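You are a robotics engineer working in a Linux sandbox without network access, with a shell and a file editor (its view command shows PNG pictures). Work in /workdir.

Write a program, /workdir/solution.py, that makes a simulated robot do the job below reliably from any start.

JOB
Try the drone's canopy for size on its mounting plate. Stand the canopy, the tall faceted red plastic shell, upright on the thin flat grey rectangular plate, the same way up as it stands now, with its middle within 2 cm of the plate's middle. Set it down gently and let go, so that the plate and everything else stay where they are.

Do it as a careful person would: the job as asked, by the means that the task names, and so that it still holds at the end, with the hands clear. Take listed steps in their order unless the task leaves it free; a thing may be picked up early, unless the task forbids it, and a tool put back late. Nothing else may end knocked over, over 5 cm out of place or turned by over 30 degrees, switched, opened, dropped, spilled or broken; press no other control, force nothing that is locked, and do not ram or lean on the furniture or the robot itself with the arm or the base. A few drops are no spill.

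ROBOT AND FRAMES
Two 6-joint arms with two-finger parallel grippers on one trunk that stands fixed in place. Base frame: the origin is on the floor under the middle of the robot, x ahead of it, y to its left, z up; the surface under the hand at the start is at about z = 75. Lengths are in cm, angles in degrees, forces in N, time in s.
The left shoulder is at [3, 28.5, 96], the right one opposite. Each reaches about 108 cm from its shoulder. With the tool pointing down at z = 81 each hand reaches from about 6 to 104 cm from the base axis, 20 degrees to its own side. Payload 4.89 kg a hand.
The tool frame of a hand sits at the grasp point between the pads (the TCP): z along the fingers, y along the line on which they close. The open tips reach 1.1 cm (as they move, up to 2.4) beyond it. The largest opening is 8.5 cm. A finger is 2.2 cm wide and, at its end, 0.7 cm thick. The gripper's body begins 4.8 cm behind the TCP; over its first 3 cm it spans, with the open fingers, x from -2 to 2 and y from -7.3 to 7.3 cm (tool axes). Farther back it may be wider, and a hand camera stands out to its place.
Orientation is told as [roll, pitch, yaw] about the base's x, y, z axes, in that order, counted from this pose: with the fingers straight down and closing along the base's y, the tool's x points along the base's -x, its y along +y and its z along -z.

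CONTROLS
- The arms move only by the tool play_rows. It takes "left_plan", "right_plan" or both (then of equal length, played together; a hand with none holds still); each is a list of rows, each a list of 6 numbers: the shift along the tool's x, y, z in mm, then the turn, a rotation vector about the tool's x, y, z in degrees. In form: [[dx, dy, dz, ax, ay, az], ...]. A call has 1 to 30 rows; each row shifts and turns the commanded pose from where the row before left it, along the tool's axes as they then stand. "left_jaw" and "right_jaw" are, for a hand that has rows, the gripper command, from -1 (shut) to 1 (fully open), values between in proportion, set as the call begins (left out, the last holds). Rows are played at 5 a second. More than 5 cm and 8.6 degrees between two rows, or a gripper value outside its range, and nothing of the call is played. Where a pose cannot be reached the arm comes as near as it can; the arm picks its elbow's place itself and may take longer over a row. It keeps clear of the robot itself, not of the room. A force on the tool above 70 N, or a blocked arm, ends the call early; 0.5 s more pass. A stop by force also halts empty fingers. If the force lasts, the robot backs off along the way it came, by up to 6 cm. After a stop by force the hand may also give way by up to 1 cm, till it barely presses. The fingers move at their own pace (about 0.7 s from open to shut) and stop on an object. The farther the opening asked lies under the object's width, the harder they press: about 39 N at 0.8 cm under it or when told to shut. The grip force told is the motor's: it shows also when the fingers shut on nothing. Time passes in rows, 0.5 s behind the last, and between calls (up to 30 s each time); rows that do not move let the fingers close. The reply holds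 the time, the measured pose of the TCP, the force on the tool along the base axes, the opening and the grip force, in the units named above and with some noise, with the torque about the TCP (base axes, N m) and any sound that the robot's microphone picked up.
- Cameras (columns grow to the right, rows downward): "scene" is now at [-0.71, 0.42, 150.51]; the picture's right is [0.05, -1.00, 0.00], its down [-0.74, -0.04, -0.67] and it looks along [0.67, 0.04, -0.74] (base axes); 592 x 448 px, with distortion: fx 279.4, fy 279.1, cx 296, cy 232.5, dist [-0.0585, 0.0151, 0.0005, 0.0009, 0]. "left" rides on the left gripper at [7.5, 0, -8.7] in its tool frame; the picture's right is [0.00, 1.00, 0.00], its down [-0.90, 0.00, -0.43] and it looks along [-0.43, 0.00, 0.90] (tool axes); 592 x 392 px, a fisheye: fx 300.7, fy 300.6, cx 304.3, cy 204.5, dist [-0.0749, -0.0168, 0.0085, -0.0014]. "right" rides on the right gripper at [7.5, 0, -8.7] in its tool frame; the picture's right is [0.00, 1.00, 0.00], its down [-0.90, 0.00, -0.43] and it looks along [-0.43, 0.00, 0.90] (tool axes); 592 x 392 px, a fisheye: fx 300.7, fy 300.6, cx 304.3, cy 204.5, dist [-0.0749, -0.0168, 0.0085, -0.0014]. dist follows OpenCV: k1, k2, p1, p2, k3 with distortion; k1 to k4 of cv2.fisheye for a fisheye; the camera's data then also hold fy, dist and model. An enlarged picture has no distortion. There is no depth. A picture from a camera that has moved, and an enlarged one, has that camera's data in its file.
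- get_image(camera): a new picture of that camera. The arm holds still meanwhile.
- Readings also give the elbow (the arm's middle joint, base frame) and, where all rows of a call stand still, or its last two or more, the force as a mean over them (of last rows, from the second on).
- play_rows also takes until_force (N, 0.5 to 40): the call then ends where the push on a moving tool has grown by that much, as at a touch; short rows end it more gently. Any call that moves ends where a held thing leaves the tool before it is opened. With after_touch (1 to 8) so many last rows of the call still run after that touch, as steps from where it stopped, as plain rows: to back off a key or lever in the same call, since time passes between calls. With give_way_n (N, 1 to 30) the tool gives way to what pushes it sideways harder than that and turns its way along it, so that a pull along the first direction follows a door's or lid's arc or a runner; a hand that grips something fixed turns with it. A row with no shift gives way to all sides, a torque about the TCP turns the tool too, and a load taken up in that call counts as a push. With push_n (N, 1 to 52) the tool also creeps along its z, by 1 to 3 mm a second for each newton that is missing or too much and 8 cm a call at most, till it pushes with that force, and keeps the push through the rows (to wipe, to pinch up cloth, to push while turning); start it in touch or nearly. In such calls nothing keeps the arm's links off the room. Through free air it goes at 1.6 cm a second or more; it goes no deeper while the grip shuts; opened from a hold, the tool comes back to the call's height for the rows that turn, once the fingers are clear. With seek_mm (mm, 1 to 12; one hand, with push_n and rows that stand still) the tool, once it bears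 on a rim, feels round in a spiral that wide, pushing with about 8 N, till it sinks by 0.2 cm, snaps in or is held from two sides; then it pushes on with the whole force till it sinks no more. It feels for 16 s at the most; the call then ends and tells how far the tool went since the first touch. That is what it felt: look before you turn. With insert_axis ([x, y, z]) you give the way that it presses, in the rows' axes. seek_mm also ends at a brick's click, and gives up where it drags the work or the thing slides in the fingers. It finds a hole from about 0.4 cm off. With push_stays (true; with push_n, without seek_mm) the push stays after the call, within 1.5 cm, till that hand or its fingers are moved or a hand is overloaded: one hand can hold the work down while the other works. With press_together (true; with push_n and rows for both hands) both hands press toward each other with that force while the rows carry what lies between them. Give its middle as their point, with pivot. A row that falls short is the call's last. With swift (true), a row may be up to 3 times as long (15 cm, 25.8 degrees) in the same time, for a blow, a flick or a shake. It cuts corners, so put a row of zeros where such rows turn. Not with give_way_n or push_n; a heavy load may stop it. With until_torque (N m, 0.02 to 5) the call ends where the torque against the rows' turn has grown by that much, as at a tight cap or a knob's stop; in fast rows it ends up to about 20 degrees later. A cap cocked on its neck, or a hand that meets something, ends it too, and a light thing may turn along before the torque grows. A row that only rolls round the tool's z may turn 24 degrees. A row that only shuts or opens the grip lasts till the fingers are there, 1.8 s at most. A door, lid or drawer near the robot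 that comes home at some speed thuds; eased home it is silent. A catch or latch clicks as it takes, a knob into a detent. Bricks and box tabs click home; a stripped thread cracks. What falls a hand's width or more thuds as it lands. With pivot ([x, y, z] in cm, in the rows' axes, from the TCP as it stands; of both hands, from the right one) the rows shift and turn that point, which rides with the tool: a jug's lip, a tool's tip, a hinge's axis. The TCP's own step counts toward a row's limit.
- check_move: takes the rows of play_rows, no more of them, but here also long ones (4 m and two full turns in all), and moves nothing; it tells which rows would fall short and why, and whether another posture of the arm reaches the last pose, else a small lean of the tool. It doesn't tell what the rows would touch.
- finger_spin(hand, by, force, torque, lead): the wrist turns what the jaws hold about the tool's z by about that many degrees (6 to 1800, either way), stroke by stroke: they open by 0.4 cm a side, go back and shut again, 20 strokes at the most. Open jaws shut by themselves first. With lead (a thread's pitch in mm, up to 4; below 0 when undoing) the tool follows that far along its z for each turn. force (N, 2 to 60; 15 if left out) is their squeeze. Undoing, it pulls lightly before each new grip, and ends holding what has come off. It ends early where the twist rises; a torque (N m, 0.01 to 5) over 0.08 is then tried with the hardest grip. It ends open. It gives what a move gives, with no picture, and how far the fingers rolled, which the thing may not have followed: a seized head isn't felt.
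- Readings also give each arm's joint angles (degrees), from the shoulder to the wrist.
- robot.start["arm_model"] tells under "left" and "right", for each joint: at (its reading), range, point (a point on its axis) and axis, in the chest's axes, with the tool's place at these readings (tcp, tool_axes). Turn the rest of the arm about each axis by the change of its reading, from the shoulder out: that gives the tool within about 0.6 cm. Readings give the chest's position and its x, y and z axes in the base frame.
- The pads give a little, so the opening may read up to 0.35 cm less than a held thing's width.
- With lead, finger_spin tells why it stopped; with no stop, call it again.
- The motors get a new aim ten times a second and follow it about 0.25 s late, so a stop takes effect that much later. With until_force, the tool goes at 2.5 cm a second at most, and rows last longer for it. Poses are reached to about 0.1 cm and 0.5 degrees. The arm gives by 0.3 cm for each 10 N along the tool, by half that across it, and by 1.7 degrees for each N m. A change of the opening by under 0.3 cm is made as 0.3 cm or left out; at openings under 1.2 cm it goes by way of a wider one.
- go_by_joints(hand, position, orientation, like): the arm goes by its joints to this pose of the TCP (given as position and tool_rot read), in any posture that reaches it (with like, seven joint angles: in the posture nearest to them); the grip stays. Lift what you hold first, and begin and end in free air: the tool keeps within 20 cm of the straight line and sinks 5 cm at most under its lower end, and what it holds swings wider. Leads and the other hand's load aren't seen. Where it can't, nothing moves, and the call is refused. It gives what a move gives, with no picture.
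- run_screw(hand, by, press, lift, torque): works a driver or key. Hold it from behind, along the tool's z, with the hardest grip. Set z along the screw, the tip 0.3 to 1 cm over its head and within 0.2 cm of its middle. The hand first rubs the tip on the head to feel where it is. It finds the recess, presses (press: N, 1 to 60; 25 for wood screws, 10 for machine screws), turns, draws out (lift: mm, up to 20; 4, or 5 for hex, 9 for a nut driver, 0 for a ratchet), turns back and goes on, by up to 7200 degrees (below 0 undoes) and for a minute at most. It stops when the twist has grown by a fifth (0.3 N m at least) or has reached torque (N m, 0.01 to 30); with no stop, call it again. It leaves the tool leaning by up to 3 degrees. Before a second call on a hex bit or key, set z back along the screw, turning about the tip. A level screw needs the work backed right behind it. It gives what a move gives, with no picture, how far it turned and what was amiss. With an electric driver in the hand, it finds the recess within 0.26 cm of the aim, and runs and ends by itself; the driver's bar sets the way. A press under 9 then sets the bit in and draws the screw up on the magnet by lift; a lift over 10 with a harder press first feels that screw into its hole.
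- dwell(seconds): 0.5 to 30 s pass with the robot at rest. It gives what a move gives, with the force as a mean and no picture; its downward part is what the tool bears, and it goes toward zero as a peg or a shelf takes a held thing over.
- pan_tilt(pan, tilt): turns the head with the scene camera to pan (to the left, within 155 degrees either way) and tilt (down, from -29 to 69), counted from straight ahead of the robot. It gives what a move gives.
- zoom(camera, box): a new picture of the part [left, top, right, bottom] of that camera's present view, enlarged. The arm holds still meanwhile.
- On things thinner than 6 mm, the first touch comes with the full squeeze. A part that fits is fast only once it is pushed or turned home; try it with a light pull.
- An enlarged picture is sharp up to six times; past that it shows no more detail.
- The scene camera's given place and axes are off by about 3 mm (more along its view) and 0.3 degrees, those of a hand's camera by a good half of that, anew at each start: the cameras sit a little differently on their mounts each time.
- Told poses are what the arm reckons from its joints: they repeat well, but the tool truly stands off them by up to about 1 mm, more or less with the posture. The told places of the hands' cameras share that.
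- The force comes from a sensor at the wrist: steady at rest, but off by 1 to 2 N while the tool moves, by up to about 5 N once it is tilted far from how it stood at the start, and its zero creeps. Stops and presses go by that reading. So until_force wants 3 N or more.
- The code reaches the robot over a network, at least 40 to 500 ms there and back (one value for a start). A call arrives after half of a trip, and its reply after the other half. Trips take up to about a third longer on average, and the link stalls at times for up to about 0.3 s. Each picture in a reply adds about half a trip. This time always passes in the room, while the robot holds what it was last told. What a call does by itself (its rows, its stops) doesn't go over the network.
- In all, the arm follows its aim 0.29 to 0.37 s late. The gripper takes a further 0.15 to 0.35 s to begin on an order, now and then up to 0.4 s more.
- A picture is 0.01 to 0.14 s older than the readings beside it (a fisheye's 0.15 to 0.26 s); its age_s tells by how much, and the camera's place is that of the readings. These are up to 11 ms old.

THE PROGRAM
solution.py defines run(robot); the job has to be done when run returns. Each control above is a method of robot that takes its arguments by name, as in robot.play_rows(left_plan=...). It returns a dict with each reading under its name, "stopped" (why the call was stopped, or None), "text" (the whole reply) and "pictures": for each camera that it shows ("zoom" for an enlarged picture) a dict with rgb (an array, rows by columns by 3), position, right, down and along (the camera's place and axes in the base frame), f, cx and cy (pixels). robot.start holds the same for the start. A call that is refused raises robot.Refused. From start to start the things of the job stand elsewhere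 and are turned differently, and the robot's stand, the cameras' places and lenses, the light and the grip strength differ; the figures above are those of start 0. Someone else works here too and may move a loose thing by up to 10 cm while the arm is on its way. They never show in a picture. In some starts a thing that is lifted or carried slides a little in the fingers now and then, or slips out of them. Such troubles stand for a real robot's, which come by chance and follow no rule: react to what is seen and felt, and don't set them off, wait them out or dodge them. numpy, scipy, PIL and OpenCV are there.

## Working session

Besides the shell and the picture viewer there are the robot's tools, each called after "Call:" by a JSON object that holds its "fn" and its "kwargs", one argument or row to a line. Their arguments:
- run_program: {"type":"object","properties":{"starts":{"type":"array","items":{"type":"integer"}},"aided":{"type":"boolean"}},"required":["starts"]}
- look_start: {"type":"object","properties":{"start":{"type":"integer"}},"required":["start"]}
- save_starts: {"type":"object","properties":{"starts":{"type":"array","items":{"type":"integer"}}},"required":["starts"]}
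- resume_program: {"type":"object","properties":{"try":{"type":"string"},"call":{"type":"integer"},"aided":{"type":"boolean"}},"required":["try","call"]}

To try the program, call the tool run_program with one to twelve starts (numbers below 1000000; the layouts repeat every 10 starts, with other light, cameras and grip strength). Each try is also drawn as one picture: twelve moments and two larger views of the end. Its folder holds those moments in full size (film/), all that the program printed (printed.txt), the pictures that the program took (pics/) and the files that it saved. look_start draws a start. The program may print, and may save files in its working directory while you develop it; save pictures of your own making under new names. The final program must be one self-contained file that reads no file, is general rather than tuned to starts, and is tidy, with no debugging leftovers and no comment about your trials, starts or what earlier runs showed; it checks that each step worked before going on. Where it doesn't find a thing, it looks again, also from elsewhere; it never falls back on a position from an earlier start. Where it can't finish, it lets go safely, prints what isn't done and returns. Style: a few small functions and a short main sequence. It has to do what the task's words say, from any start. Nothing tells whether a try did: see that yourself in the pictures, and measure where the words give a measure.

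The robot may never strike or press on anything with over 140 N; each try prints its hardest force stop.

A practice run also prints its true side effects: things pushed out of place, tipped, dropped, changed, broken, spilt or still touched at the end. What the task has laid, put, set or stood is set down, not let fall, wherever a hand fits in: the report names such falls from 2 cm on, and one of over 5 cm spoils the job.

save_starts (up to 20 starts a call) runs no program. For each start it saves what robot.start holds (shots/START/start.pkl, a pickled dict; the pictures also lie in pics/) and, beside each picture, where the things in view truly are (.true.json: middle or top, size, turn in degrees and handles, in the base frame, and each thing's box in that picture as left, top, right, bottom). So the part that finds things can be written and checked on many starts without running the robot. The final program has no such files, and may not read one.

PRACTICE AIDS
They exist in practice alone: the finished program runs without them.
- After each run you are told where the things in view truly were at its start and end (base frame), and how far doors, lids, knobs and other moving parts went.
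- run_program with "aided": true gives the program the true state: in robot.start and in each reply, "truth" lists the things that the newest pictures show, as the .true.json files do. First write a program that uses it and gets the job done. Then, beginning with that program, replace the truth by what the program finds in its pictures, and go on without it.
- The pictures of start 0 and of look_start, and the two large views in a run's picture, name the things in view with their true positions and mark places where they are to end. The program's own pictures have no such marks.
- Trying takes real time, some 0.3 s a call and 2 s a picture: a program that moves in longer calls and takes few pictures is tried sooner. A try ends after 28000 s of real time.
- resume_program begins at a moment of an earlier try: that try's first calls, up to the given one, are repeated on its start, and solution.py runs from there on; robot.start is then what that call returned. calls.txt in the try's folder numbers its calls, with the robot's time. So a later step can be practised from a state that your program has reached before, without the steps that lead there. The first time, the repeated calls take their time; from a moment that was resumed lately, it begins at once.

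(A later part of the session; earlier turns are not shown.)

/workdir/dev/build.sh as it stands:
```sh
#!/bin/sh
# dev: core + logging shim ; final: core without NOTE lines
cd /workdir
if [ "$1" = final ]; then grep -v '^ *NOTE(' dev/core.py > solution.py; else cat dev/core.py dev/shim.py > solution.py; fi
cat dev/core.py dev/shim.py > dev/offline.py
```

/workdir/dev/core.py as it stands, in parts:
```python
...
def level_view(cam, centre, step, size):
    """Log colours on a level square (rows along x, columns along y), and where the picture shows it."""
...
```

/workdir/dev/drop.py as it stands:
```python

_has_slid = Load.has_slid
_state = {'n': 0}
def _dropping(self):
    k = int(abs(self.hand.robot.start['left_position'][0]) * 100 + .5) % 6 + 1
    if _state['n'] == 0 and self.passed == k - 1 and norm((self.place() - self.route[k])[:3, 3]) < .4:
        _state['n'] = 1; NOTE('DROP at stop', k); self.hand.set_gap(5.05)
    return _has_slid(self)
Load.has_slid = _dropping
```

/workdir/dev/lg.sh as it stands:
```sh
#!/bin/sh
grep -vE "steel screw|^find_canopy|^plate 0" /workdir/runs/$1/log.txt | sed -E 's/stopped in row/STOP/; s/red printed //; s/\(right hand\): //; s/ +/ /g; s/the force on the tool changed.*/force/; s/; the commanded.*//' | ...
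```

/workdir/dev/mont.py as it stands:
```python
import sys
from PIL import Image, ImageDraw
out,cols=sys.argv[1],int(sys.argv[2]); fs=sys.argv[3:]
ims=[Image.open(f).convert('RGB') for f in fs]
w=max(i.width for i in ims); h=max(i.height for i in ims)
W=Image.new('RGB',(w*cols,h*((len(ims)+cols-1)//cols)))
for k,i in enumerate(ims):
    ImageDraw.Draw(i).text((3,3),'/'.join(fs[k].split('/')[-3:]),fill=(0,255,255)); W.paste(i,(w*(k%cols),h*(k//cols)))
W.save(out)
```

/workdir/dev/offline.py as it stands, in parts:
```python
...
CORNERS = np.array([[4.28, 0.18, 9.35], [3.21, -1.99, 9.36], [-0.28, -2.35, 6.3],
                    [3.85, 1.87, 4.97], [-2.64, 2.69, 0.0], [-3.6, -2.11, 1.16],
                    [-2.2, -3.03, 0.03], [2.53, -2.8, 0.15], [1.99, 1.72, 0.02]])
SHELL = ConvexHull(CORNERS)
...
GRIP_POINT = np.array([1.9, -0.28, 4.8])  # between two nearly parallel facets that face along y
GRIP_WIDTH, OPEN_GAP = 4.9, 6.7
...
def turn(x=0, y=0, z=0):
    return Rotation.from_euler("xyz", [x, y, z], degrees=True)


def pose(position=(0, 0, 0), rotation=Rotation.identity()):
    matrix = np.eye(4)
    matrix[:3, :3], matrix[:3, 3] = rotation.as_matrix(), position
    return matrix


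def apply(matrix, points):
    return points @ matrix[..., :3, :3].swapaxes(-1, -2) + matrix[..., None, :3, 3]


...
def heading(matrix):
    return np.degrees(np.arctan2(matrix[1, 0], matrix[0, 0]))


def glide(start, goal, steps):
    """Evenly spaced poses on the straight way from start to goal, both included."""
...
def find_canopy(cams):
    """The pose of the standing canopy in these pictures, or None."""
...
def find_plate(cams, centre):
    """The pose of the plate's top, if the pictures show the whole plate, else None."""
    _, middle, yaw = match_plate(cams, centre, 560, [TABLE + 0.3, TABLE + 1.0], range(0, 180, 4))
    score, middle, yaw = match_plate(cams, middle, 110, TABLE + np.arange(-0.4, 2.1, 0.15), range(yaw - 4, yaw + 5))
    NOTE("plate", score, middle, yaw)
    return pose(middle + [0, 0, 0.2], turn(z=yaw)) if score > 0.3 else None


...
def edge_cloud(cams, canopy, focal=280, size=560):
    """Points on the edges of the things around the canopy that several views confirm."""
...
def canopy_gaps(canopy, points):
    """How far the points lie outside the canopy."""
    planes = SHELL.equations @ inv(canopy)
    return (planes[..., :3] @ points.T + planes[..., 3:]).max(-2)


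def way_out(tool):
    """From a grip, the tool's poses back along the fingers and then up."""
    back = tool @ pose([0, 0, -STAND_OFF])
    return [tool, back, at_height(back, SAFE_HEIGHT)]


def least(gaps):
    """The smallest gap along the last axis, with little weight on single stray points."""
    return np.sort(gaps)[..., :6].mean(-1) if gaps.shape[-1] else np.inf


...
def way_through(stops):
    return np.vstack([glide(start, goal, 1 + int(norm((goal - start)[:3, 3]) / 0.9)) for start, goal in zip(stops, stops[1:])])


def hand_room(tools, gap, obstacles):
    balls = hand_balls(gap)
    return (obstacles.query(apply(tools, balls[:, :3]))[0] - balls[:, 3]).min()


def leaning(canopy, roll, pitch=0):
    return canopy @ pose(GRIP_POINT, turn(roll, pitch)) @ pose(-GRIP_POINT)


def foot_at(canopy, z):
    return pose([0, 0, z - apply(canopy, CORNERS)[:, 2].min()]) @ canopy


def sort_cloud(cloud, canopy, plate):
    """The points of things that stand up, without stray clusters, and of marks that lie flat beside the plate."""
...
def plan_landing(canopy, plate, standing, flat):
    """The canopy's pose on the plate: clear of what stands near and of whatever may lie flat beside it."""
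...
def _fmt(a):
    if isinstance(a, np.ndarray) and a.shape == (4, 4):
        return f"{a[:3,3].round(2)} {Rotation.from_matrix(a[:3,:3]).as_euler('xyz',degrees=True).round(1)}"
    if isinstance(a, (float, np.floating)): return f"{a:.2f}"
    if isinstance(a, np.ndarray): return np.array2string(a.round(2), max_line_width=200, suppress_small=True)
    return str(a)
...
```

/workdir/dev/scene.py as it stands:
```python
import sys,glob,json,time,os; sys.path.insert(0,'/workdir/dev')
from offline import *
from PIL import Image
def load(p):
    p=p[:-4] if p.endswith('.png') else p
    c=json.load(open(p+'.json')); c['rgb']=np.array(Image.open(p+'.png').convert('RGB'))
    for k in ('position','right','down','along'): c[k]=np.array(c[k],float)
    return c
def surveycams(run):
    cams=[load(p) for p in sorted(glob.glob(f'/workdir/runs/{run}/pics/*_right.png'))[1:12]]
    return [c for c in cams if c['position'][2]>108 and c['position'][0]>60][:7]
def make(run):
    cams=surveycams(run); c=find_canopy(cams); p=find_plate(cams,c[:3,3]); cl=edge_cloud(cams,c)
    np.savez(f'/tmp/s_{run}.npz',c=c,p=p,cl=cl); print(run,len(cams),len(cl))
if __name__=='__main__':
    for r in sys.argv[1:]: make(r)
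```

Call:
{"fn": "run_program", "kwargs": {
  "starts": [2,10,5,0,15,12],
  "aided": true
}}

```text
start 2: the program ran to its end; ended at 531 s after 338 calls; force stops 0; side effects: printed canopy tipped; picture: runs/016_start2/film.png
truly, at the start (base frame, cm): red printed canopy middle [96.2, -3.4, 79.7], turned -90.0 degrees; grey mounting plate middle [87.9, -5.2, 75.6], turned -142.0 degrees; red propeller nut middle [63.6, 37.0, 94.7], turned -90.0 degrees; motor bell middle [63.6, 37.0, 92.5], turned to 0.0 degrees (shut 0.0, open 360.0); red propeller nut middle [63.6, 3.0, 94.7], turned -90.0 degrees; motor bell middle [63.6, 3.0, 92.5], turned to 0.0 degrees (shut 0.0, open 360.0); quadcopter middle [80.0, 21.4, 83.9], turned -90.0 degrees; iron cord middle [60.0, -31.3, 75.4]; red battery lead middle [71.7, 21.3, 78.5]; black battery lead middle [71.5, 21.7, 78.3]; flight battery middle [77.4, 19.2, 81.4], turned -90.0 degrees; black power lead middle [72.7, 29.8, 78.1]; red power lead middle [73.2, 29.4, 78.1]; flight battery's amber socket middle [71.2, 26.0, 76.6], turned -28.0 degrees; quadcopter's amber plug middle [71.8, 27.2, 76.7], turned -28.0 degrees; spare radio receiver middle [62.0, 5.6, 76.3], turned -63.0 degrees
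truly, at the end (base frame, cm): red printed canopy middle [97.5, 3.7, 78.8], turned -73.0 degrees; grey mounting plate middle [87.9, -5.2, 75.6], turned -142.0 degrees; red propeller nut middle [96.4, 3.0, 94.7], turned -90.0 degrees; motor bell middle [96.4, 3.0, 92.5], turned to 0.0 degrees (shut 0.0, open 360.0); red propeller nut middle [63.6, 37.0, 94.7], turned -90.0 degrees; motor bell middle [63.6, 37.0, 92.5], turned to 0.0 degrees (shut 0.0, open 360.0); blue painter's tape middle [94.6, -16.0, 80.0], turned -98.0 degrees; red tail light middle [91.5, -10.2, 77.4], turned -100.0 degrees; red propeller nut middle [63.6, 3.0, 94.7], turned -90.0 degrees; motor bell middle [63.6, 3.0, 92.5], turned to 0.0 degrees (shut 0.0, open 360.0); red tape dispenser middle [104.0, -14.9, 77.6], turned -90.0 degrees; quadcopter middle [80.0, 21.4, 83.9], turned -90.0 degrees; long steel screw middle [85.4, 2.2, 75.7], turned -46.0 degrees; 9 mm box's right catch middle [112.4, -10.0, 78.9], turned to -0.0 degrees (shut 0.0, open 80.0); black mains adapter middle [107.4, 0.6, 76.9], turned -79.0 degrees; battery leaflet middle [90.6, -24.5, 75.0], its own corners [[88.1, -18.6, 75.0], [85.9, -28.9, 75.0], [93.1, -30.4, 75.0], [95.3, -20.2, 75.0]], 100% lying open
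truly, parts that move: motor bell turns from 0 (shut) to 360 (open) degrees: 0 at the start, 0 to 0 on the way, 0 at the end; motor bell turns from 0 (shut) to 360 (open) degrees: 0 at the start, 0 to 0 on the way, 0 at the end; motor bell turns from 0 (shut) to 360 (open) degrees: 0 at the start, 0 to 0 on the way, 0 at the end; tail light button slides from 0 (shut) to 2 (open) mm: -0 at the start, -0 to -0 on the way, -0 at the end; soldering station power button slides from 0 (shut) to 2 (open) mm: -0 at the start, -0 to -0 on the way, -0 at the end; 9 mm box's right catch turns from 0 (shut) to 80 (open) degrees: -0 at the start, -0 to -0 on the way, -0 at the end; motor bell turns from 0 (shut) to 360 (open) degrees: 0 at the start, 0 to 0 on the way, 0 at the end; temperature dial turns from -60 (shut) to 60 (open) degrees: -60 at the start, -60 to -60 on the way, -60 at the end
Looking again: the canopy has slipped out.
Looking again: the canopy is not seen clearly.
Looking again: the canopy is not seen clearly.
Looking again: the canopy is not seen clearly.
Looking again: the canopy is not seen clearly.
Looking again: the canopy is not seen clearly.
Not done: the canopy is not seen to stand on the plate.

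start 10: the program ran to its end; ended at 681 s after 348 calls; force stops 0; side effects: printed canopy tipped; picture: runs/016_start10/film.png
truly, at the start (base frame, cm): red printed canopy middle [96.2, -8.4, 79.7], turned -90.0 degrees; grey mounting plate middle [87.9, -10.2, 75.6], turned -142.0 degrees; red propeller nut middle [63.6, -2.0, 94.7], turned -90.0 degrees; red propeller nut middle [63.6, 32.1, 94.7], turned -90.0 degrees; motor bell middle [63.6, -2.0, 92.5], turned to 0.0 degrees (shut 0.0, open 360.0); motor bell middle [63.6, 32.1, 92.5], turned to 0.0 degrees (shut 0.0, open 360.0); quadcopter middle [80.0, 16.4, 83.9], turned -90.0 degrees; soldering station power button middle [75.7, -51.2, 81.4], slid to -0.0 (shut 0.0, open 0.2); red battery lead middle [71.7, 16.4, 78.5]; temperature dial middle [74.9, -50.4, 77.6], turned to -60.0 degrees (shut -60.0, open 60.0); black battery lead middle [71.5, 16.7, 78.3]; flight battery middle [77.4, 14.2, 81.4], turned -90.0 degrees; soldering station middle [81.6, -48.0, 79.4], turned -90.0 degrees; iron cord middle [60.0, -36.3, 75.4]; flight battery's amber socket middle [71.2, 21.0, 76.6], turned -28.0 degrees; red power lead middle [73.2, 24.5, 78.1]
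truly, at the end (base frame, cm): red printed canopy middle [95.6, 0.4, 78.7], turned -45.0 degrees; grey mounting plate middle [87.9, -10.2, 75.6], turned -142.0 degrees; red propeller nut middle [96.4, -2.0, 94.7], turned -90.0 degrees; motor bell middle [96.4, -2.0, 92.5], turned to 0.0 degrees (shut 0.0, open 360.0); red propeller nut middle [63.6, -2.0, 94.7], turned -90.0 degrees; red propeller nut middle [63.6, 32.1, 94.7], turned -90.0 degrees; motor bell middle [63.6, -2.0, 92.5], turned to 0.0 degrees (shut 0.0, open 360.0); blue painter's tape middle [94.6, -21.0, 80.0], turned -98.0 degrees; motor bell middle [63.6, 32.1, 92.5], turned to 0.0 degrees (shut 0.0, open 360.0); quadcopter middle [80.0, 16.4, 83.9], turned -90.0 degrees; red tail light middle [91.5, -15.1, 77.4], turned -100.0 degrees; red tape dispenser middle [104.0, -19.9, 77.6], turned -90.0 degrees; red battery lead middle [71.7, 16.4, 78.5]; black battery lead middle [71.5, 16.7, 78.3]; flight battery middle [77.4, 14.2, 81.4], turned -90.0 degrees; long steel screw middle [85.4, -3.4, 75.7], turned -45.0 degrees
truly, parts that move: motor bell turns from 0 (shut) to 360 (open) degrees: 0 at the start, 0 to 0 on the way, 0 at the end; motor bell turns from 0 (shut) to 360 (open) degrees: 0 at the start, 0 to 0 on the way, 0 at the end; soldering station power button slides from 0 (shut) to 2 (open) mm: -0 at the start, -0 to -0 on the way, -0 at the end; temperature dial turns from -60 (shut) to 60 (open) degrees: -60 at the start, -60 to -60 on the way, -60 at the end; motor bell turns from 0 (shut) to 360 (open) degrees: 0 at the start, 0 to 0 on the way, 0 at the end; tail light button slides from 0 (shut) to 2 (open) mm: -0 at the start, -0 to -0 on the way, -0 at the end; motor bell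 turns from 0 (shut) to 360 (open) degrees: 0 at the start, 0 to 0 on the way, 0 at the end; 9 mm box's right catch turns from 0 (shut) to 80 (open) degrees: -0 at the start, -0 to -0 on the way, -0 at the end
Looking again: the canopy has slipped out.
Looking again: the canopy is not seen clearly.
Looking again: the canopy is not seen clearly.
Looking again: the canopy is not seen clearly.
Looking again: the canopy is not seen clearly.
Looking again: the canopy is not seen clearly.
Not done: the canopy is not seen to stand on the plate.

start 5: the program ran to its end; ended at 512 s after 288 calls; force stops 0; side effects: none; picture: runs/016_start5/film.png
truly, at the start (base frame, cm): red printed canopy middle [96.2, -3.4, 79.7], turned -90.0 degrees; grey mounting plate middle [87.9, -5.2, 75.6], turned -142.0 degrees; motor bell middle [63.6, 37.0, 92.5], turned to 0.0 degrees (shut 0.0, open 360.0); motor bell middle [63.6, 3.0, 92.5], turned to 0.0 degrees (shut 0.0, open 360.0); soldering station power button middle [75.7, -46.2, 81.4], slid to -0.0 (shut 0.0, open 0.2); iron cord middle [60.0, -31.3, 75.4]; soldering station middle [81.6, -43.0, 79.4], turned -90.0 degrees; spare radio receiver middle [62.0, 5.6, 76.3], turned -63.0 degrees; temperature dial middle [74.8, -45.4, 77.6], turned to -60.0 degrees (shut -60.0, open 60.0); tied jumper wire bundle middle [69.7, -10.6, 75.8], turned -90.0 degrees; red battery lead middle [71.7, 21.3, 78.5]; soldering iron middle [77.0, -8.8, 76.3], turned -136.0 degrees; black battery lead middle [71.5, 21.7, 78.3]; long-nose pliers middle [64.5, 34.4, 75.9], turned -85.0 degrees; flight battery's amber socket middle [71.2, 26.0, 76.6], turned -28.0 degrees; battery leaflet middle [90.6, -24.5, 75.0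], its own corners [[88.1, -18.6, 75.0], [85.9, -28.9, 75.0], [93.1, -30.4, 75.0], [95.3, -20.2, 75.0]], 100% lying open
truly, at the end (base frame, cm): red printed canopy middle [91.4, 0.2, 80.5], turned -86.0 degrees; grey mounting plate middle [87.9, -5.3, 75.6], turned -142.0 degrees; red propeller nut middle [96.4, 3.0, 94.7], turned -90.0 degrees; motor bell middle [96.4, 3.0, 92.5], turned to 0.0 degrees (shut 0.0, open 360.0); motor bell middle [63.6, 37.0, 92.5], turned to 0.0 degrees (shut 0.0, open 360.0); red propeller nut middle [63.6, 3.0, 94.7], turned -90.0 degrees; blue painter's tape middle [94.6, -16.0, 80.0], turned -98.0 degrees; motor bell middle [63.6, 3.0, 92.5], turned to 0.0 degrees (shut 0.0, open 360.0); red tail light middle [91.5, -10.2, 77.4], turned -100.0 degrees; long steel screw middle [85.1, -0.4, 75.7], turned -44.0 degrees; long steel screw middle [85.3, 0.3, 75.7], turned -45.0 degrees; long steel screw middle [85.4, 1.0, 75.7], turned -44.0 degrees; soldering iron middle [77.0, -8.8, 76.3], turned -136.0 degrees; yellow screwdriver middle [78.4, 1.7, 76.2], turned 9.0 degrees; spare radio receiver middle [62.0, 5.6, 76.3], turned -63.0 degrees; red battery lead middle [71.7, 21.3, 78.5]
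truly, parts that move: motor bell turns from 0 (shut) to 360 (open) degrees: 0 at the start, 0 to 0 on the way, 0 at the end; motor bell turns from 0 (shut) to 360 (open) degrees: 0 at the start, 0 to 0 on the way, 0 at the end; soldering station power button slides from 0 (shut) to 2 (open) mm: -0 at the start, -0 to -0 on the way, -0 at the end; temperature dial turns from -60 (shut) to 60 (open) degrees: -60 at the start, -60 to -60 on the way, -60 at the end; motor bell turns from 0 (shut) to 360 (open) degrees: 0 at the start, 0 to 0 on the way, 0 at the end; tail light button slides from 0 (shut) to 2 (open) mm: -0 at the start, -0 to -0 on the way, -0 at the end; 9 mm box's right catch turns from 0 (shut) to 80 (open) degrees: -0 at the start, -0 to -0 on the way, -0 at the end; motor bell turns from 0 (shut) to 360 (open) degrees: 0 at the start, 0 to 0 on the way, 0 at the end
Looking again: the canopy has slipped out.
Looking again: the hand has no room to take the canopy.
Looking again: the hand has no room to take the canopy.
Looking again: the hand has no room to take the canopy.
Looking again: the hand has no room to take the canopy.
Not done: the canopy is not seen to stand on the plate.

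start 0: the program ran to its end; ended at 574 s after 334 calls; force stops 0; side effects: printed canopy tipped; picture: runs/016_start0/film.png
truly, at the start (base frame, cm): red printed canopy middle [96.2, -8.4, 79.7], turned -90.0 degrees; grey mounting plate middle [87.9, -10.2, 75.6], turned -142.0 degrees; motor bell middle [63.6, 32.1, 92.5], turned to 0.0 degrees (shut 0.0, open 360.0); iron cord middle [60.0, -36.3, 75.4]; motor bell middle [63.6, -2.0, 92.5], turned to 0.0 degrees (shut 0.0, open 360.0); soldering station power button middle [75.7, -51.2, 81.4], slid to -0.0 (shut 0.0, open 0.2); spare radio receiver middle [62.0, 0.6, 76.3], turned -63.0 degrees; temperature dial middle [74.9, -50.4, 77.6], turned to -60.0 degrees (shut -60.0, open 60.0); red battery lead middle [71.7, 16.4, 78.5]; black battery lead middle [71.5, 16.7, 78.3]; soldering station middle [81.6, -48.0, 79.4], turned -90.0 degrees; long-nose pliers middle [64.5, 29.4, 75.9], turned -85.0 degrees; flight battery's amber socket middle [71.2, 21.0, 76.6], turned -28.0 degrees; quadcopter's amber plug middle [71.8, 22.2, 76.7], turned -28.0 degrees; pliers handle middle [66.2, 31.0, 75.9], turned to -0.0 degrees (shut 0.0, open 35.0); black power lead middle [72.7, 24.8, 78.1]
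truly, at the end (base frame, cm): red printed canopy middle [92.9, -1.5, 79.1], turned -54.0 degrees; grey mounting plate middle [87.9, -10.1, 75.6], turned -142.0 degrees; red propeller nut middle [96.4, -2.0, 94.7], turned -90.0 degrees; motor bell middle [96.4, -2.0, 92.5], turned to 0.0 degrees (shut 0.0, open 360.0); motor bell middle [63.6, 32.1, 92.5], turned to 0.0 degrees (shut 0.0, open 360.0); blue painter's tape middle [94.6, -21.0, 80.0], turned -98.0 degrees; red propeller nut middle [63.6, -2.0, 94.7], turned -90.0 degrees; red tail light middle [91.5, -15.1, 77.4], turned -100.0 degrees; motor bell middle [63.6, -2.0, 92.5], turned to 0.0 degrees (shut 0.0, open 360.0); spare radio receiver middle [62.0, 0.6, 76.3], turned -63.0 degrees; red battery lead middle [71.7, 16.4, 78.5]; black battery lead middle [71.5, 16.7, 78.3]; red tape dispenser middle [104.0, -19.9, 77.6], turned -90.0 degrees; long-nose pliers middle [64.5, 29.4, 75.9], turned -85.0 degrees; flight battery's amber socket middle [71.2, 21.0, 76.6], turned -28.0 degrees; long steel screw middle [85.4, -3.4, 75.7], turned -45.0 degrees
truly, parts that move: motor bell turns from 0 (shut) to 360 (open) degrees: 0 at the start, 0 to 0 on the way, 0 at the end; motor bell turns from 0 (shut) to 360 (open) degrees: 0 at the start, 0 to 0 on the way, 0 at the end; soldering station power button slides from 0 (shut) to 2 (open) mm: -0 at the start, -0 to -0 on the way, -0 at the end; temperature dial turns from -60 (shut) to 60 (open) degrees: -60 at the start, -60 to -60 on the way, -60 at the end; pliers handle turns from 0 (shut) to 35 (open) degrees: -0 at the start, -0 to -0 on the way, -0 at the end; motor bell turns from 0 (shut) to 360 (open) degrees: 0 at the start, 0 to 0 on the way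, 0 at the end; tail light button slides from 0 (shut) to 2 (open) mm: -0 at the start, -0 to -0 on the way, -0 at the end; motor bell turns from 0 (shut) to 360 (open) degrees: 0 at the start, 0 to 0 on the way, 0 at the end
Looking again: the canopy has slipped out.
Looking again: the canopy is not seen clearly.
Looking again: the canopy is not seen clearly.
Looking again: the canopy is not seen clearly.
Looking again: the canopy is not seen clearly.
Looking again: the canopy is not seen clearly.
Not done: the canopy is not seen to stand on the plate.

start 15: the program ran to its end; ended at 533 s after 346 calls; force stops 0; side effects: printed canopy tipped; picture: runs/016_start15/film.png
truly, at the start (base frame, cm): red printed canopy middle [96.2, -3.4, 79.7], turned -90.0 degrees; grey mounting plate middle [87.9, -5.2, 75.6], turned -142.0 degrees; red propeller nut middle [63.6, 37.0, 94.7], turned -90.0 degrees; motor bell middle [63.6, 37.0, 92.5], turned to 0.0 degrees (shut 0.0, open 360.0); red propeller nut middle [63.6, 3.0, 94.7], turned -90.0 degrees; motor bell middle [63.6, 3.0, 92.5], turned to 0.0 degrees (shut 0.0, open 360.0); red battery lead middle [71.7, 21.3, 78.5]; iron cord middle [60.0, -31.3, 75.4]; black battery lead middle [71.5, 21.7, 78.3]; quadcopter middle [80.0, 21.4, 83.9], turned -90.0 degrees; flight battery's amber socket middle [71.2, 26.0, 76.6], turned -28.0 degrees; black power lead middle [72.7, 29.8, 78.1]; spare radio receiver middle [62.0, 5.6, 76.3], turned -63.0 degrees; red power lead middle [73.2, 29.4, 78.1]; quadcopter's amber plug middle [71.8, 27.2, 76.7], turned -28.0 degrees; long-nose pliers middle [64.5, 34.4, 75.9], turned -85.0 degrees
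truly, at the end (base frame, cm): red printed canopy middle [90.7, 3.3, 79.1], turned -53.0 degrees; grey mounting plate middle [87.9, -5.2, 75.6], turned -142.0 degrees; red propeller nut middle [96.4, 3.0, 94.7], turned -90.0 degrees; motor bell middle [96.4, 3.0, 92.5], turned to 0.0 degrees (shut 0.0, open 360.0); red propeller nut middle [63.6, 37.0, 94.7], turned -90.0 degrees; motor bell middle [63.6, 37.0, 92.5], turned to 0.0 degrees (shut 0.0, open 360.0); blue painter's tape middle [94.6, -16.0, 80.0], turned -98.0 degrees; red propeller nut middle [63.6, 3.0, 94.7], turned -90.0 degrees; red tail light middle [91.5, -10.2, 77.4], turned -100.0 degrees; motor bell middle [63.6, 3.0, 92.5], turned to 0.0 degrees (shut 0.0, open 360.0); red battery lead middle [71.7, 21.3, 78.5]; red tape dispenser middle [104.0, -14.9, 77.6], turned -90.0 degrees; black battery lead middle [71.5, 21.7, 78.3]; quadcopter middle [80.0, 21.4, 83.9], turned -90.0 degrees; flight battery's amber socket middle [71.2, 26.0, 76.6], turned -28.0 degrees; black power lead middle [72.7, 29.8, 78.1]
truly, parts that move: motor bell turns from 0 (shut) to 360 (open) degrees: 0 at the start, 0 to 0 on the way, 0 at the end; motor bell turns from 0 (shut) to 360 (open) degrees: 0 at the start, 0 to 0 on the way, 0 at the end; motor bell turns from 0 (shut) to 360 (open) degrees: 0 at the start, 0 to 0 on the way, 0 at the end; tail light button slides from 0 (shut) to 2 (open) mm: -0 at the start, -0 to -0 on the way, -0 at the end; motor bell turns from 0 (shut) to 360 (open) degrees: 0 at the start, 0 to 0 on the way, 0 at the end; soldering station power button slides from 0 (shut) to 2 (open) mm: -0 at the start, -0 to -0 on the way, -0 at the end
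Looking again: the canopy has slipped out.
Looking again: the canopy is not seen clearly.
Looking again: the canopy is not seen clearly.
Looking again: the canopy is not seen clearly.
Looking again: the canopy is not seen clearly.
Looking again: the canopy is not seen clearly.
Not done: the canopy is not seen to stand on the plate.

start 12: the program ran to its end; ended at 541 s after 257 calls; force stops 0; side effects: none; picture: runs/016_start12/film.png
truly, at the start (base frame, cm): red printed canopy middle [96.2, -3.4, 79.7], turned -90.0 degrees; grey mounting plate middle [87.9, -5.2, 75.6], turned -142.0 degrees; red propeller nut middle [63.6, 3.0, 94.7], turned -90.0 degrees; motor bell middle [63.6, 3.0, 92.5], turned to 0.0 degrees (shut 0.0, open 360.0); quadcopter middle [80.0, 21.4, 83.9], turned -90.0 degrees; red propeller nut middle [63.6, 37.0, 94.7], turned -90.0 degrees; motor bell middle [63.6, 37.0, 92.5], turned to 0.0 degrees (shut 0.0, open 360.0); red battery lead middle [71.7, 21.3, 78.5]; black battery lead middle [71.5, 21.7, 78.3]; flight battery middle [77.4, 19.2, 81.4], turned -90.0 degrees; flight battery's amber socket middle [71.2, 26.0, 76.6], turned -28.0 degrees; spare radio receiver middle [62.0, 5.6, 76.3], turned -63.0 degrees; quadcopter's amber plug middle [71.8, 27.2, 76.7], turned -28.0 degrees; red power lead middle [73.2, 29.4, 78.1]; black power lead middle [72.7, 29.8, 78.1]; iron cord middle [60.0, -31.3, 75.4]
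truly, at the end (base frame, cm): red printed canopy middle [87.1, -4.9, 80.4], turned -84.0 degrees; grey mounting plate middle [87.8, -5.3, 75.6], turned -143.0 degrees; red propeller nut middle [63.6, 3.0, 94.7], turned -90.0 degrees; motor bell middle [63.6, 3.0, 92.5], turned to 0.0 degrees (shut 0.0, open 360.0); quadcopter middle [80.0, 21.4, 83.9], turned -90.0 degrees; red propeller nut middle [96.4, 3.0, 94.7], turned -90.0 degrees; motor bell middle [96.4, 3.0, 92.5], turned to 0.0 degrees (shut 0.0, open 360.0); red propeller nut middle [63.6, 37.0, 94.7], turned -90.0 degrees; motor bell middle [63.6, 37.0, 92.5], turned to 0.0 degrees (shut 0.0, open 360.0); red battery lead middle [71.7, 21.3, 78.5]; black battery lead middle [71.5, 21.7, 78.3]; flight battery middle [77.4, 19.2, 81.4], turned -90.0 degrees; blue painter's tape middle [94.6, -16.0, 80.0], turned -98.0 degrees; flight battery's amber socket middle [71.2, 26.0, 76.6], turned -28.0 degrees; red tail light middle [91.5, -10.2, 77.4], turned -100.0 degrees; spare radio receiver middle [62.0, 5.6, 76.3], turned -63.0 degrees
truly, parts that move: motor bell turns from 0 (shut) to 360 (open) degrees: 0 at the start, 0 to 0 on the way, 0 at the end; motor bell turns from 0 (shut) to 360 (open) degrees: 0 at the start, 0 to 0 on the way, 0 at the end; motor bell turns from 0 (shut) to 360 (open) degrees: 0 at the start, 0 to 0 on the way, 0 at the end; tail light button slides from 0 (shut) to 2 (open) mm: -0 at the start, -0 to -0 on the way, -0 at the end; motor bell turns from 0 (shut) to 360 (open) degrees: 0 at the start, 0 to 0 on the way, 0 at the end
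Looking again: the canopy has slipped out.
Looking again: the plate is not seen where it was.
Looking again: the plate is not seen where it was.
Looking again: the plate is not seen where it was.
Done: the canopy stands on the plate.
```

```bash
cd /workdir
cp dev/core.py solution.py; dev/build.sh final; for s in 2 10 5 0 15 12; do grep -A4 DROP runs/016_start$s/log.txt | grep -E "DROP|truth" | cut -c1-90 | tr '\n' ' '; grep "^route" runs/016_start$s/log.txt | head -1 | cut -c1-40; done; grep -E "^grip" runs/016_start5/log.txt; grep -E "^glimpse|^stands|truth" runs/016_start12/log.txt | sed -n '10,30p' | cut -c1-80; python3 -c "import mujoco" ; python3 -c "import numba"; which gcc cc
```

```text
DROP at stop 1     truth 35 red printed canopy [97.5, 3.7, 78.8] -73.00 69 route 41.23 (1, -3.0, 10, 0) [(0.52, 1.3
DROP at stop 2     truth 37 red printed canopy [95.6, 0.4, 78.7] -45.00 78 route 39.97 (1, -3.5, 10, 0) [(0.56, 1.1
DROP at stop 3     truth 39 red printed canopy [91.4, 0.2, 80.5] -86.00 19 route 43.79 (1, -3.5, 6, 0) [(0.51, 0.87
DROP at stop 4     truth 41 red printed canopy [92.9, -1.5, 79.1] -54.00 82 route 39.69 (1, -3.0, 10, 0) [(0.59, 1.0
DROP at stop 5     truth 47 red printed canopy [90.7, 3.3, 79.1] -53.00 78 route 42.83 (1, -3.5, 10, 0) [(0.52, 0.9
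DROP at stop 6     truth 53 red printed canopy [86.1, -6.2, 80.4] -77.00 1 route 40.56 (1, -3.5, 10, 0) [(0.53, 1.2
grip 0 [-0.02  1.15]
grip 13 [-0.75  1.18]
grip 0 [-1.14  1.29]
grip 10 [-0.83  0.66]
grip 0 [-1.16  1.09]
    truth 46 red printed canopy [86.8, -2.1, 81.2] -78.00 9
    truth 48 red printed canopy [88.8, -2.1, 82.1] -81.00 11
    truth 50 red printed canopy [87.1, -2.4, 82.0] -78.00 11
    truth 52 red printed canopy [86.2, -5.9, 81.6] -75.00 2
    truth 53 red printed canopy [86.1, -6.2, 80.4] -77.00 1
stands_on [-2.05  0.23 -0.19] 2.06 0.74
glimpse 0.57 [86.46 -6.62 76.15]
    truth 82 red printed canopy [85.9, -6.2, 80.4] -75.00 1
glimpse 0.72 [89.42 -4.09 76.15]
    truth 86 red printed canopy [85.6, -6.8, 81.8] -71.00 12
    truth 88 red printed canopy [85.6, -6.9, 81.9] -70.00 14
    truth 90 red printed canopy [85.6, -6.9, 81.0] -70.00 14
    truth 91 red printed canopy [84.7, -7.2, 80.3] -69.00 2
stands_on [-3.68  0.22 -0.27] 3.69 1.80
glimpse 0.53 [87.97 -5.14 76.15]
    truth 119 red printed canopy [84.6, -7.2, 80.3] -67.00 2
glimpse 0.81 [87.38 -5.55 76.15]
    truth 123 red printed canopy [84.8, -7.1, 81.6] -69.00 2
    truth 125 red printed canopy [84.8, -7.1, 80.2] -69.00 2
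stands_on [-3.57  0.22 -0.2 ] 3.58 1.94
glimpse 0.50 [87.83 -5.13 76.15]Traceback (most recent call last):
  File "<string>", line 1, in <module>
    import numba
ModuleNotFoundError: No module named 'numba'
which: no gcc in (/usr/local/sbin:/usr/local/bin:/usr/sbin:/usr/bin:/sbin:/bin)
which: no cc in (/usr/local/sbin:/usr/local/bin:/usr/sbin:/usr/bin:/sbin:/bin)
```

```bash
cd /workdir/dev; cat > toy.py <<'E'
import mujoco, numpy as np
from offline import CORNERS, pose, turn, apply, foot_at, leaning, GRIP_POINT, Rotation, inv, SHELL
V=' '.join(f'{v/100:.5f}' for v in CORNERS.ravel())
XML=f'''<mujoco><option timestep="0.002" cone="elliptic" impratio="5"/><default><geom solref="0.008 1" friction="0.8 0.005 0.0001"/></default>
<asset><mesh name="c" vertex="{V}"/></asset><worldbody>
<geom type="plane" size="1 1 .1"/>
<body name="towel" mocap="true"><geom type="box" size=".2 .2 .01"/></body>
<body name="l" mocap="true"><geom name="l" type="box" size=".011 .003 .0185" priority="1"/></body>
<body name="r" mocap="true"><geom name="r" type="box" size=".011 .003 .0185" priority="1"/></body>
<body name="c"><freejoint/><geom type="mesh" mesh="c" mass="0.04"/></body></worldbody></mujoco>'''
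m=mujoco.MjModel.from_xml_string(XML); d=mujoco.MjData(m)
def quat(T): return np.roll(Rotation.from_matrix(T[:3,:3]).as_quat(),1)
def drop(h,roll,pitch,edge,thick,mode,rng,tilt=51,heading=50,slope=0):
    """h: lowest corner over the table; edge: towel edge x relative to the canopy's origin"""
    mujoco.mj_resetData(m,d)
    C=foot_at(leaning(pose(rotation=turn(z=heading)),roll+rng.normal()*1.2,pitch+rng.normal()*1.2),h+rng.normal()*.1)
    d.qpos[:3]=C[:3,3]/100; d.qpos[3:]=quat(C)
    W=pose([edge+rng.normal()*.5,0,thick],turn(z=-15))@pose(rotation=turn(slope,0))@pose([-20,0,-1]); d.mocap_pos[0]=W[:3,3]/100; d.mocap_quat[0]=quat(W)
    T=C@pose(GRIP_POINT+rng.normal(size=3)*[.15,0,.15],turn(180,-tilt))
    g=np.mgrid[-1.1:1.11:.2,-2.6:1.11:.2].reshape(2,-1).T; P=SHELL.equations@inv(C)@T
    ys=np.arange(-3.5,3.5,.01); ins=np.array([((P[:,0]*g[:,:1]+P[:,1]*y+P[:,2]*g[:,1:]+P[:,3]).max(1)<0).any() for y in ys]); lo,hi=ys[ins][[0,-1]]
    m.geom_friction[2:4,0]=0.02 if mode=='slick' else 1.0
    for i in range(500):
        if i<60:
            o={'slick':0.005,'open':min(.2,i*.005),'loose':0.015}[mode]
            for k,y in ((1,hi+o+.3),(2,lo-o-.3)):
                F=T@pose([0,y,-.75]); d.mocap_pos[k]=F[:3,3]/100; d.mocap_quat[k]=quat(F)
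        mujoco.mj_step(m,d)
    R=Rotation.from_quat(np.roll(d.qpos[3:],-1)).as_matrix()
    return R[2,2]<.85
if __name__=='__main__':
    import sys
    rng=np.random.default_rng(0)
    for mode in sys.argv[1:]:
        print(mode,'topple % over edge positions; columns pitch -5,0,4,8,12')
        for h in (1.2,1.8):
            for roll in (-5,0,5,10):
                print(h,roll,[int(100*np.mean([drop(h,roll,p,e,rng.uniform(.3,.7),mode,rng,slope=rng.uniform(-2,4)) for e in (-5,-2,-1,0,1,2,4) for _ in range(2)])) for p in (-5,0,4,8,12)],flush=True)
E
time (python3 toy.py slick > /tmp/a.txt & python3 toy.py open > /tmp/b.txt; wait); cat /tmp/a.txt /tmp/b.txt
```

```text
slick topple % over edge positions; columns pitch -5,0,4,8,12
1.2 -5 [50, 14, 14, 7, 7]
1.2 0 [28, 21, 14, 7, 7]
1.2 5 [50, 0, 0, 0, 0]
1.2 10 [28, 28, 0, 0, 0]
1.8 -5 [57, 28, 14, 21, 7]
1.8 0 [71, 14, 14, 7, 14]
1.8 5 [42, 14, 0, 0, 0]
1.8 10 [42, 35, 0, 0, 0]
open topple % over edge positions; columns pitch -5,0,4,8,12
1.2 -5 [0, 0, 0, 0, 0]
1.2 0 [0, 0, 0, 0, 0]
1.2 5 [21, 0, 0, 0, 0]
1.2 10 [50, 14, 0, 0, 0]
1.8 -5 [0, 0, 0, 0, 0]
1.8 0 [7, 14, 0, 0, 0]
1.8 5 [35, 14, 0, 0, 0]
1.8 10 [42, 28, 21, 0, 0]
real	0m14.549s
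user	0m28.710s
sys	0m0.072s
```

```bash
cd /workdir/dev; cat > t43.py <<'E'
import offline as O
from offline import *
import glob,time,sys
np.set_printoptions(linewidth=220,suppress=True,precision=2)
O.NOTE=lambda *a,**k:None
def mk(start, landing, plate, lift, bow, roll,pitch,yaw):
    height = max(start[2, 3], landing[2, 3]) + lift
    over = foot_at(pose(0.6 * (landing - plate)[:3, 3]) @ landing, height)
    aside = np.cross([0, 0, 1], (over - start)[:3, 3]); aside*=bow/norm(aside)
    midway = [pose(at[:3, 3] + aside, turn(z=heading(at)+yaw)) for at in glide(start, over, 6)[1:-1]]
    return [foot_at(start, height), *[foot_at(at@pose(rotation=turn(roll,pitch)), height) for at in midway], over]
S=[]
for f in sorted(glob.glob('/tmp/s_0*.npz'))[::4]:
    d=np.load(f); c=d['c']; p=d['p']
    standing, flat = sort_cloud(d['cl'], c, p)
    landing, obs = plan_landing(c, p, standing, flat), cKDTree(standing)
    near = obs.data[np.minimum(canopy_gaps(c, obs.data), canopy_gaps(landing, obs.data)) < 5]
    S.append((c,p,landing,obs,near))
for roll in (0,5,10):
  for yaw in (0,12,24):
    for bow in (-2.5,-3,-3.5):
        out=[]
        for c,p,landing,obs,near in S:
            way=way_through(mk(c,landing,p,1,bow,roll,7,yaw))[2:]
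            out.append([least(canopy_gaps(way,near).min(0))]+[hand_room(way@pose([0,0,s])@pose(GRIP_POINT,turn(180,-t)),GRIP_WIDTH,obs) for t in (51,56,60) for s in (0,1.2)])
        print(roll,yaw,bow,np.median(out,0))
E
python3 t43.py
```

```text
0 0 -2.5 [-0.09 -0.14  0.22  0.28  0.78  0.5   1.16]
0 0 -3 [ 0.18 -0.59 -0.03 -0.06  0.4   0.22  0.73]
0 0 -3.5 [ 0.47 -1.01 -0.23 -0.53  0.04 -0.15  0.33]
0 12 -2.5 [-0.04 -0.42  0.17  0.18  0.65  0.47  1.1 ]
0 12 -3 [ 0.27 -0.88 -0.14 -0.22  0.26  0.18  0.68]
0 12 -3.5 [ 0.52 -1.3  -0.37 -0.68 -0.08 -0.19  0.28]
0 24 -2.5 [ 0.12 -0.67 -0.03  0.11  0.53 -0.28  0.45]
0 24 -3 [ 0.3  -1.12 -0.29 -0.36  0.15 -0.42  0.32]
0 24 -3.5 [ 0.42 -1.5  -0.47 -0.82 -0.17 -0.54  0.06]
5 0 -2.5 [-0.13  0.64  0.22  0.99  0.83  1.28  1.32]
5 0 -3 [ 0.15  0.38 -0.11  0.68  0.51  0.91  0.99]
5 0 -3.5 [ 0.44 -0.05 -0.43  0.38  0.18  0.58  0.67]
5 12 -2.5 [-0.08  0.37  0.94  0.75  1.54  1.1   1.89]
5 12 -3 [ 0.23 -0.07  0.56  0.44  1.12  0.72  1.56]
5 12 -3.5 [ 0.51 -0.51  0.17  0.18  0.7   0.43  1.11]
5 24 -2.5 [ 0.09 -0.06  0.55  0.32  1.09 -0.53  0.21]
5 24 -3 [ 0.31 -0.5   0.2   0.12  0.77 -0.7   0.04]
5 24 -3.5 [ 0.43 -0.9  -0.09 -0.18  0.38 -0.84 -0.1 ]
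10 0 -2.5 [-0.13  1.07  0.37  1.61  0.86  1.79  1.27]
10 0 -3 [0.14 0.73 0.14 1.26 0.62 1.64 0.98]
10 0 -3.5 [ 0.44  0.38 -0.27  0.92  0.2   1.31  0.61]
10 12 -2.5 [-0.09  0.84  0.89  1.3   1.4   1.59  1.77]
10 12 -3 [0.21 0.56 0.59 0.96 1.11 1.28 1.54]
10 12 -3.5 [0.5  0.22 0.36 0.65 0.9  0.94 1.31]
10 24 -2.5 [ 0.07  0.4   0.98  0.16  1.   -0.7   0.05]
10 24 -3 [ 0.32 -0.    0.62 -0.02  0.82 -0.9  -0.15]
10 24 -3.5 [ 0.44 -0.45  0.3  -0.18  0.66 -1.07 -0.32]
```

```bash
cd /workdir; dev/lg.sh 016_start12 1,200 | sed -n '/^grip 0 \[0.46/,+20p'; ls runs/016_start12/pics | grep right.png | awk -F_ '$1>=88 && $1<=104' | tr '\n' ' '
```

```text
grip 0 [0.46 1.22]
 78 t 187.40 [83.41, -10.51, 86.37] F [-2.0, 0.3, 1.3] gap 6.72 0.00 
track 0.99 [85.97 -6.13 75.96] [-0.6 -0.4 58.1] 0.10
 80 t 191.90 [87.14, -4.53, 80.78] F [-2.2, 0.1, 2.1] gap 6.72 0.10 
track 0.88 [86.01 -6.1 75.96] [-0.6 -0.4 58.5] 0.07
 82 t 194.70 [87.15, -4.54, 80.78] F [-2.2, 0.0, 2.0] gap 4.59 28.50 
 truth 82 canopy [85.9, -6.2, 80.4] -75.00 1
track 0.85 [87.3 -5.1 76.07] [ -7.1 -11.6 55. ] 1.94
glimpse 0.72 [89.42 -4.09 76.15]
route 38.23 (1, 1.0, 0, 0) [(0.29, 1.29)] off [-0.26 0.18] 52.96
 86 t 198.50 [86.74, -5.08, 81.79] F [-1.2, 0.2, 0.5] gap 4.59 28.00 
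 truth 86 canopy [85.6, -6.8, 81.8] -71.00 12
track 0.76 [86.19 -5.7 77.15] [-0.4 -3.7 57.6] 0.51
route 38.25 (1, 1.0, 0, 0) [(0.29, 1.18)] off [-0.26 0.18] 52.96
 88 t 201.60 [86.78, -5.15, 81.8] F [-1.3, -0.2, -0.1] gap 4.59 28.70 
 truth 88 canopy [85.6, -6.9, 81.9] -70.00 14
track 0.81 [86.05 -6.23 77.33] [-1.1 0.9 58.3] 0.29
PRINT Looking again: the plate is not seen where it was.
 90 t 204.20 [86.79, -5.18, 80.94] F [-1.8, -0.1, 2.2] gap 4.59 27.50 STOP 8 force
 truth 90 canopy [85.6, -6.9, 81.0] -70.00 14
 91 t 206.60 [86.79, -5.19, 80.92] F [-2.1, -0.1, 1.0] gap 6.69 0.10 
089_right.png 095_right.png 098_right.png 100_right.png 104_right.png 
```

```bash
cd /workdir/runs/016_start12/pics; python3 ../../../dev/mont.py /tmp/m.png 2 098_right.png 100_right.png
```

```text
(no output)
```

View /tmp/m.png

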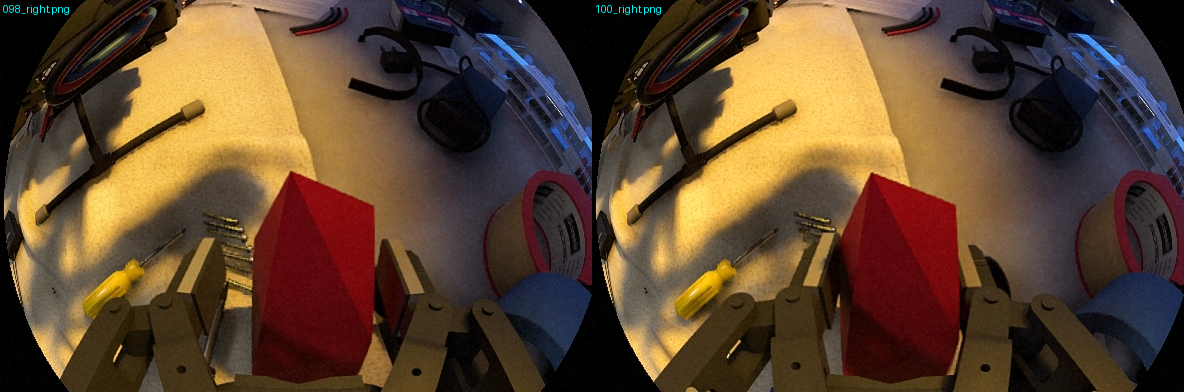

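```bash
cd /workdir/dev; cat > t44.py <<'E'
from offline import *
np.set_printoptions(linewidth=220,suppress=True,precision=2)
grip=pose(GRIP_POINT,turn(180,-56))
g=np.mgrid[-1.1:1.11:.2,-2.6:1.61:.2].reshape(2,-1).T
for gap in (6.4,7.0,7.6):
  print(gap)
  for roll in (0,7,13):
    out=[]
    for yaw in (0,10,20):
        T=pose(GRIP_POINT,turn(roll,0,yaw))@pose(-GRIP_POINT)@grip
        way=way_through(way_out(T)[:2])
        out.append([canopy_gaps(np.eye(4),apply(way,np.c_[g[:,0],np.full(len(g),s*gap/2),g[:,1]]).reshape(-1,3)).min() for s in (1,-1)])
    print('  ',roll,np.array(out).ravel())
E
python3 t44.py; python3 - <<'E'
import sys; sys.path.insert(0,'/workdir/dev')
from scene import *
import offline as O
O.NOTE=lambda *a,**k:None
cams=[load(p) for p in sorted(glob.glob('/workdir/runs/016_start5/pics/*_right.png'))]
cams=[c for c in cams if c['position'][2]>108 and c['position'][0]>60]
for k in (1,2):
    cs=cams[7*k:7*k+7]; c=find_canopy(cs); p=find_plate(cs,c[:3,3]); 
    np.savez(f'/tmp/r_5_{k}.npz',c=c,p=p if p is not None else np.load('/tmp/s_007_start5.npz')['p'],cl=edge_cloud(cs,c)); print(O._fmt(c),p is None)
E
```

```text
6.4
   0 [0.92 0.78 0.77 0.73 0.71 0.7 ]
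   7 [0.65 0.95 0.54 0.99 0.56 1.  ]
   13 [0.38 1.06 0.32 1.18 0.34 1.17]
7.0
   0 [1.22 1.06 1.07 1.01 0.98 0.96]
   7 [0.94 1.24 0.79 1.26 0.77 1.29]
   13 [0.66 1.34 0.57 1.48 0.61 1.46]
7.6
   0 [1.52 1.33 1.37 1.28 1.24 1.24]
   7 [1.23 1.52 1.08 1.54 1.05 1.57]
   13 [0.95 1.64 0.8  1.78 0.84 1.75]
[89.76 -0.64 76.31] [ 3.5 18.9 47.7] True
[89.73 -0.64 76.3 ] [ 3.9 19.7 48.5] True
```

```bash
cd /workdir/dev; cat > t45.py <<'E'
from scene import *
OFF={0:(0,0),3:(0,0),6:(0,0),9:(0,0),1:(5,5),4:(5,5),7:(5,5),2:(0,5),5:(0,5),8:(0,5)}
tiles=[]
for run in sys.argv[1:]:
    o=OFF[int(run[-1])]; cams=surveycams(run); N=200; st=.1
    hs=np.arange(74.6,78.6,.1); S=[]; imgs=[]
    for z in hs:
        V=[level_view(c,np.array([90+o[0],-5+o[1],z]),st,N) for c in cams]
        D=[(v.mean(-1)-cv2.GaussianBlur(v.mean(-1),(0,0),3))*s[...,0] for v,s in V]
        D=[d/np.sqrt(cv2.GaussianBlur(d*d,(0,0),4)+1e-5) for d in D]
        P=np.array([cv2.GaussianBlur(D[i]*D[j],(0,0),4) for i in range(7) for j in range(i)])
        S.append(np.sort(P,0)[8:].mean(0)); imgs.append(np.median([v for v,s in V],0))
    S=np.array(S); H=hs[S.argmax(0)]
    col=cv2.applyColorMap(np.uint8(np.clip((H-74.6)/3.4,0,1)*255),cv2.COLORMAP_TURBO)[...,::-1].copy(); col[S.max(0)<.3]//=3
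    im=np.uint8(np.clip(np.exp(np.take_along_axis(np.array(imgs),S.argmax(0)[None,...,None],0)[0])-25,0,255))
    t=[cv2.resize(a[::-1,::-1],None,fx=2.5,fy=2.5,interpolation=cv2.INTER_NEAREST) for a in (im,col)]
    for a in t:
        for k in range(0,21,2):
            cv2.putText(a,str(100-k),(0,k*25+4),0,.35,(255,255,255)); cv2.putText(a,str(5-k),(k*25-5,495),0,.35,(255,255,255))
    tiles.append(np.vstack(t))
    if len(tiles)==1: print(H[::-1,::-1][50:161:10,60:161:10].round(1))
Image.fromarray(np.hstack(tiles)).save('/tmp/m.png')
E
python3 t45.py 015_start100 015_start101 015_start102
```

```text
[[74.7 74.9 77.7 74.6 74.7 77.8 77.5 78.5 78.2 78.5 75.9]
 [75.1 75.7 77.1 75.5 74.6 74.7 75.1 77.5 77.5 75.7 76.1]
 [76.4 76.4 75.9 74.9 75.8 76.8 75.  75.4 75.6 76.3 76.5]
 [76.7 76.6 75.8 75.6 75.7 75.8 76.  75.6 76.1 77.2 77.4]
 [75.3 76.3 75.8 75.9 76.  76.3 76.3 75.8 76.  76.9 77.4]
 [76.  76.3 75.9 75.8 76.5 76.2 75.7 76.  76.5 76.8 77.4]
 [76.  76.1 76.3 77.1 76.  75.7 76.  76.6 76.  75.1 75.8]
 [76.1 76.5 76.6 77.4 75.7 75.7 75.9 76.7 78.5 75.5 76.1]
 [75.9 76.  75.9 76.5 75.9 75.8 75.2 76.  76.5 75.8 76.5]
 [75.8 75.5 74.7 76.2 75.7 75.8 75.8 75.7 76.  76.7 75.3]
 [77.9 75.6 75.9 75.1 75.2 76.6 75.4 75.9 75.7 76.  75.7]
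 [77.9 75.8 75.6 75.3 75.5 75.5 76.6 76.8 75.5 75.8 75.7]]
```

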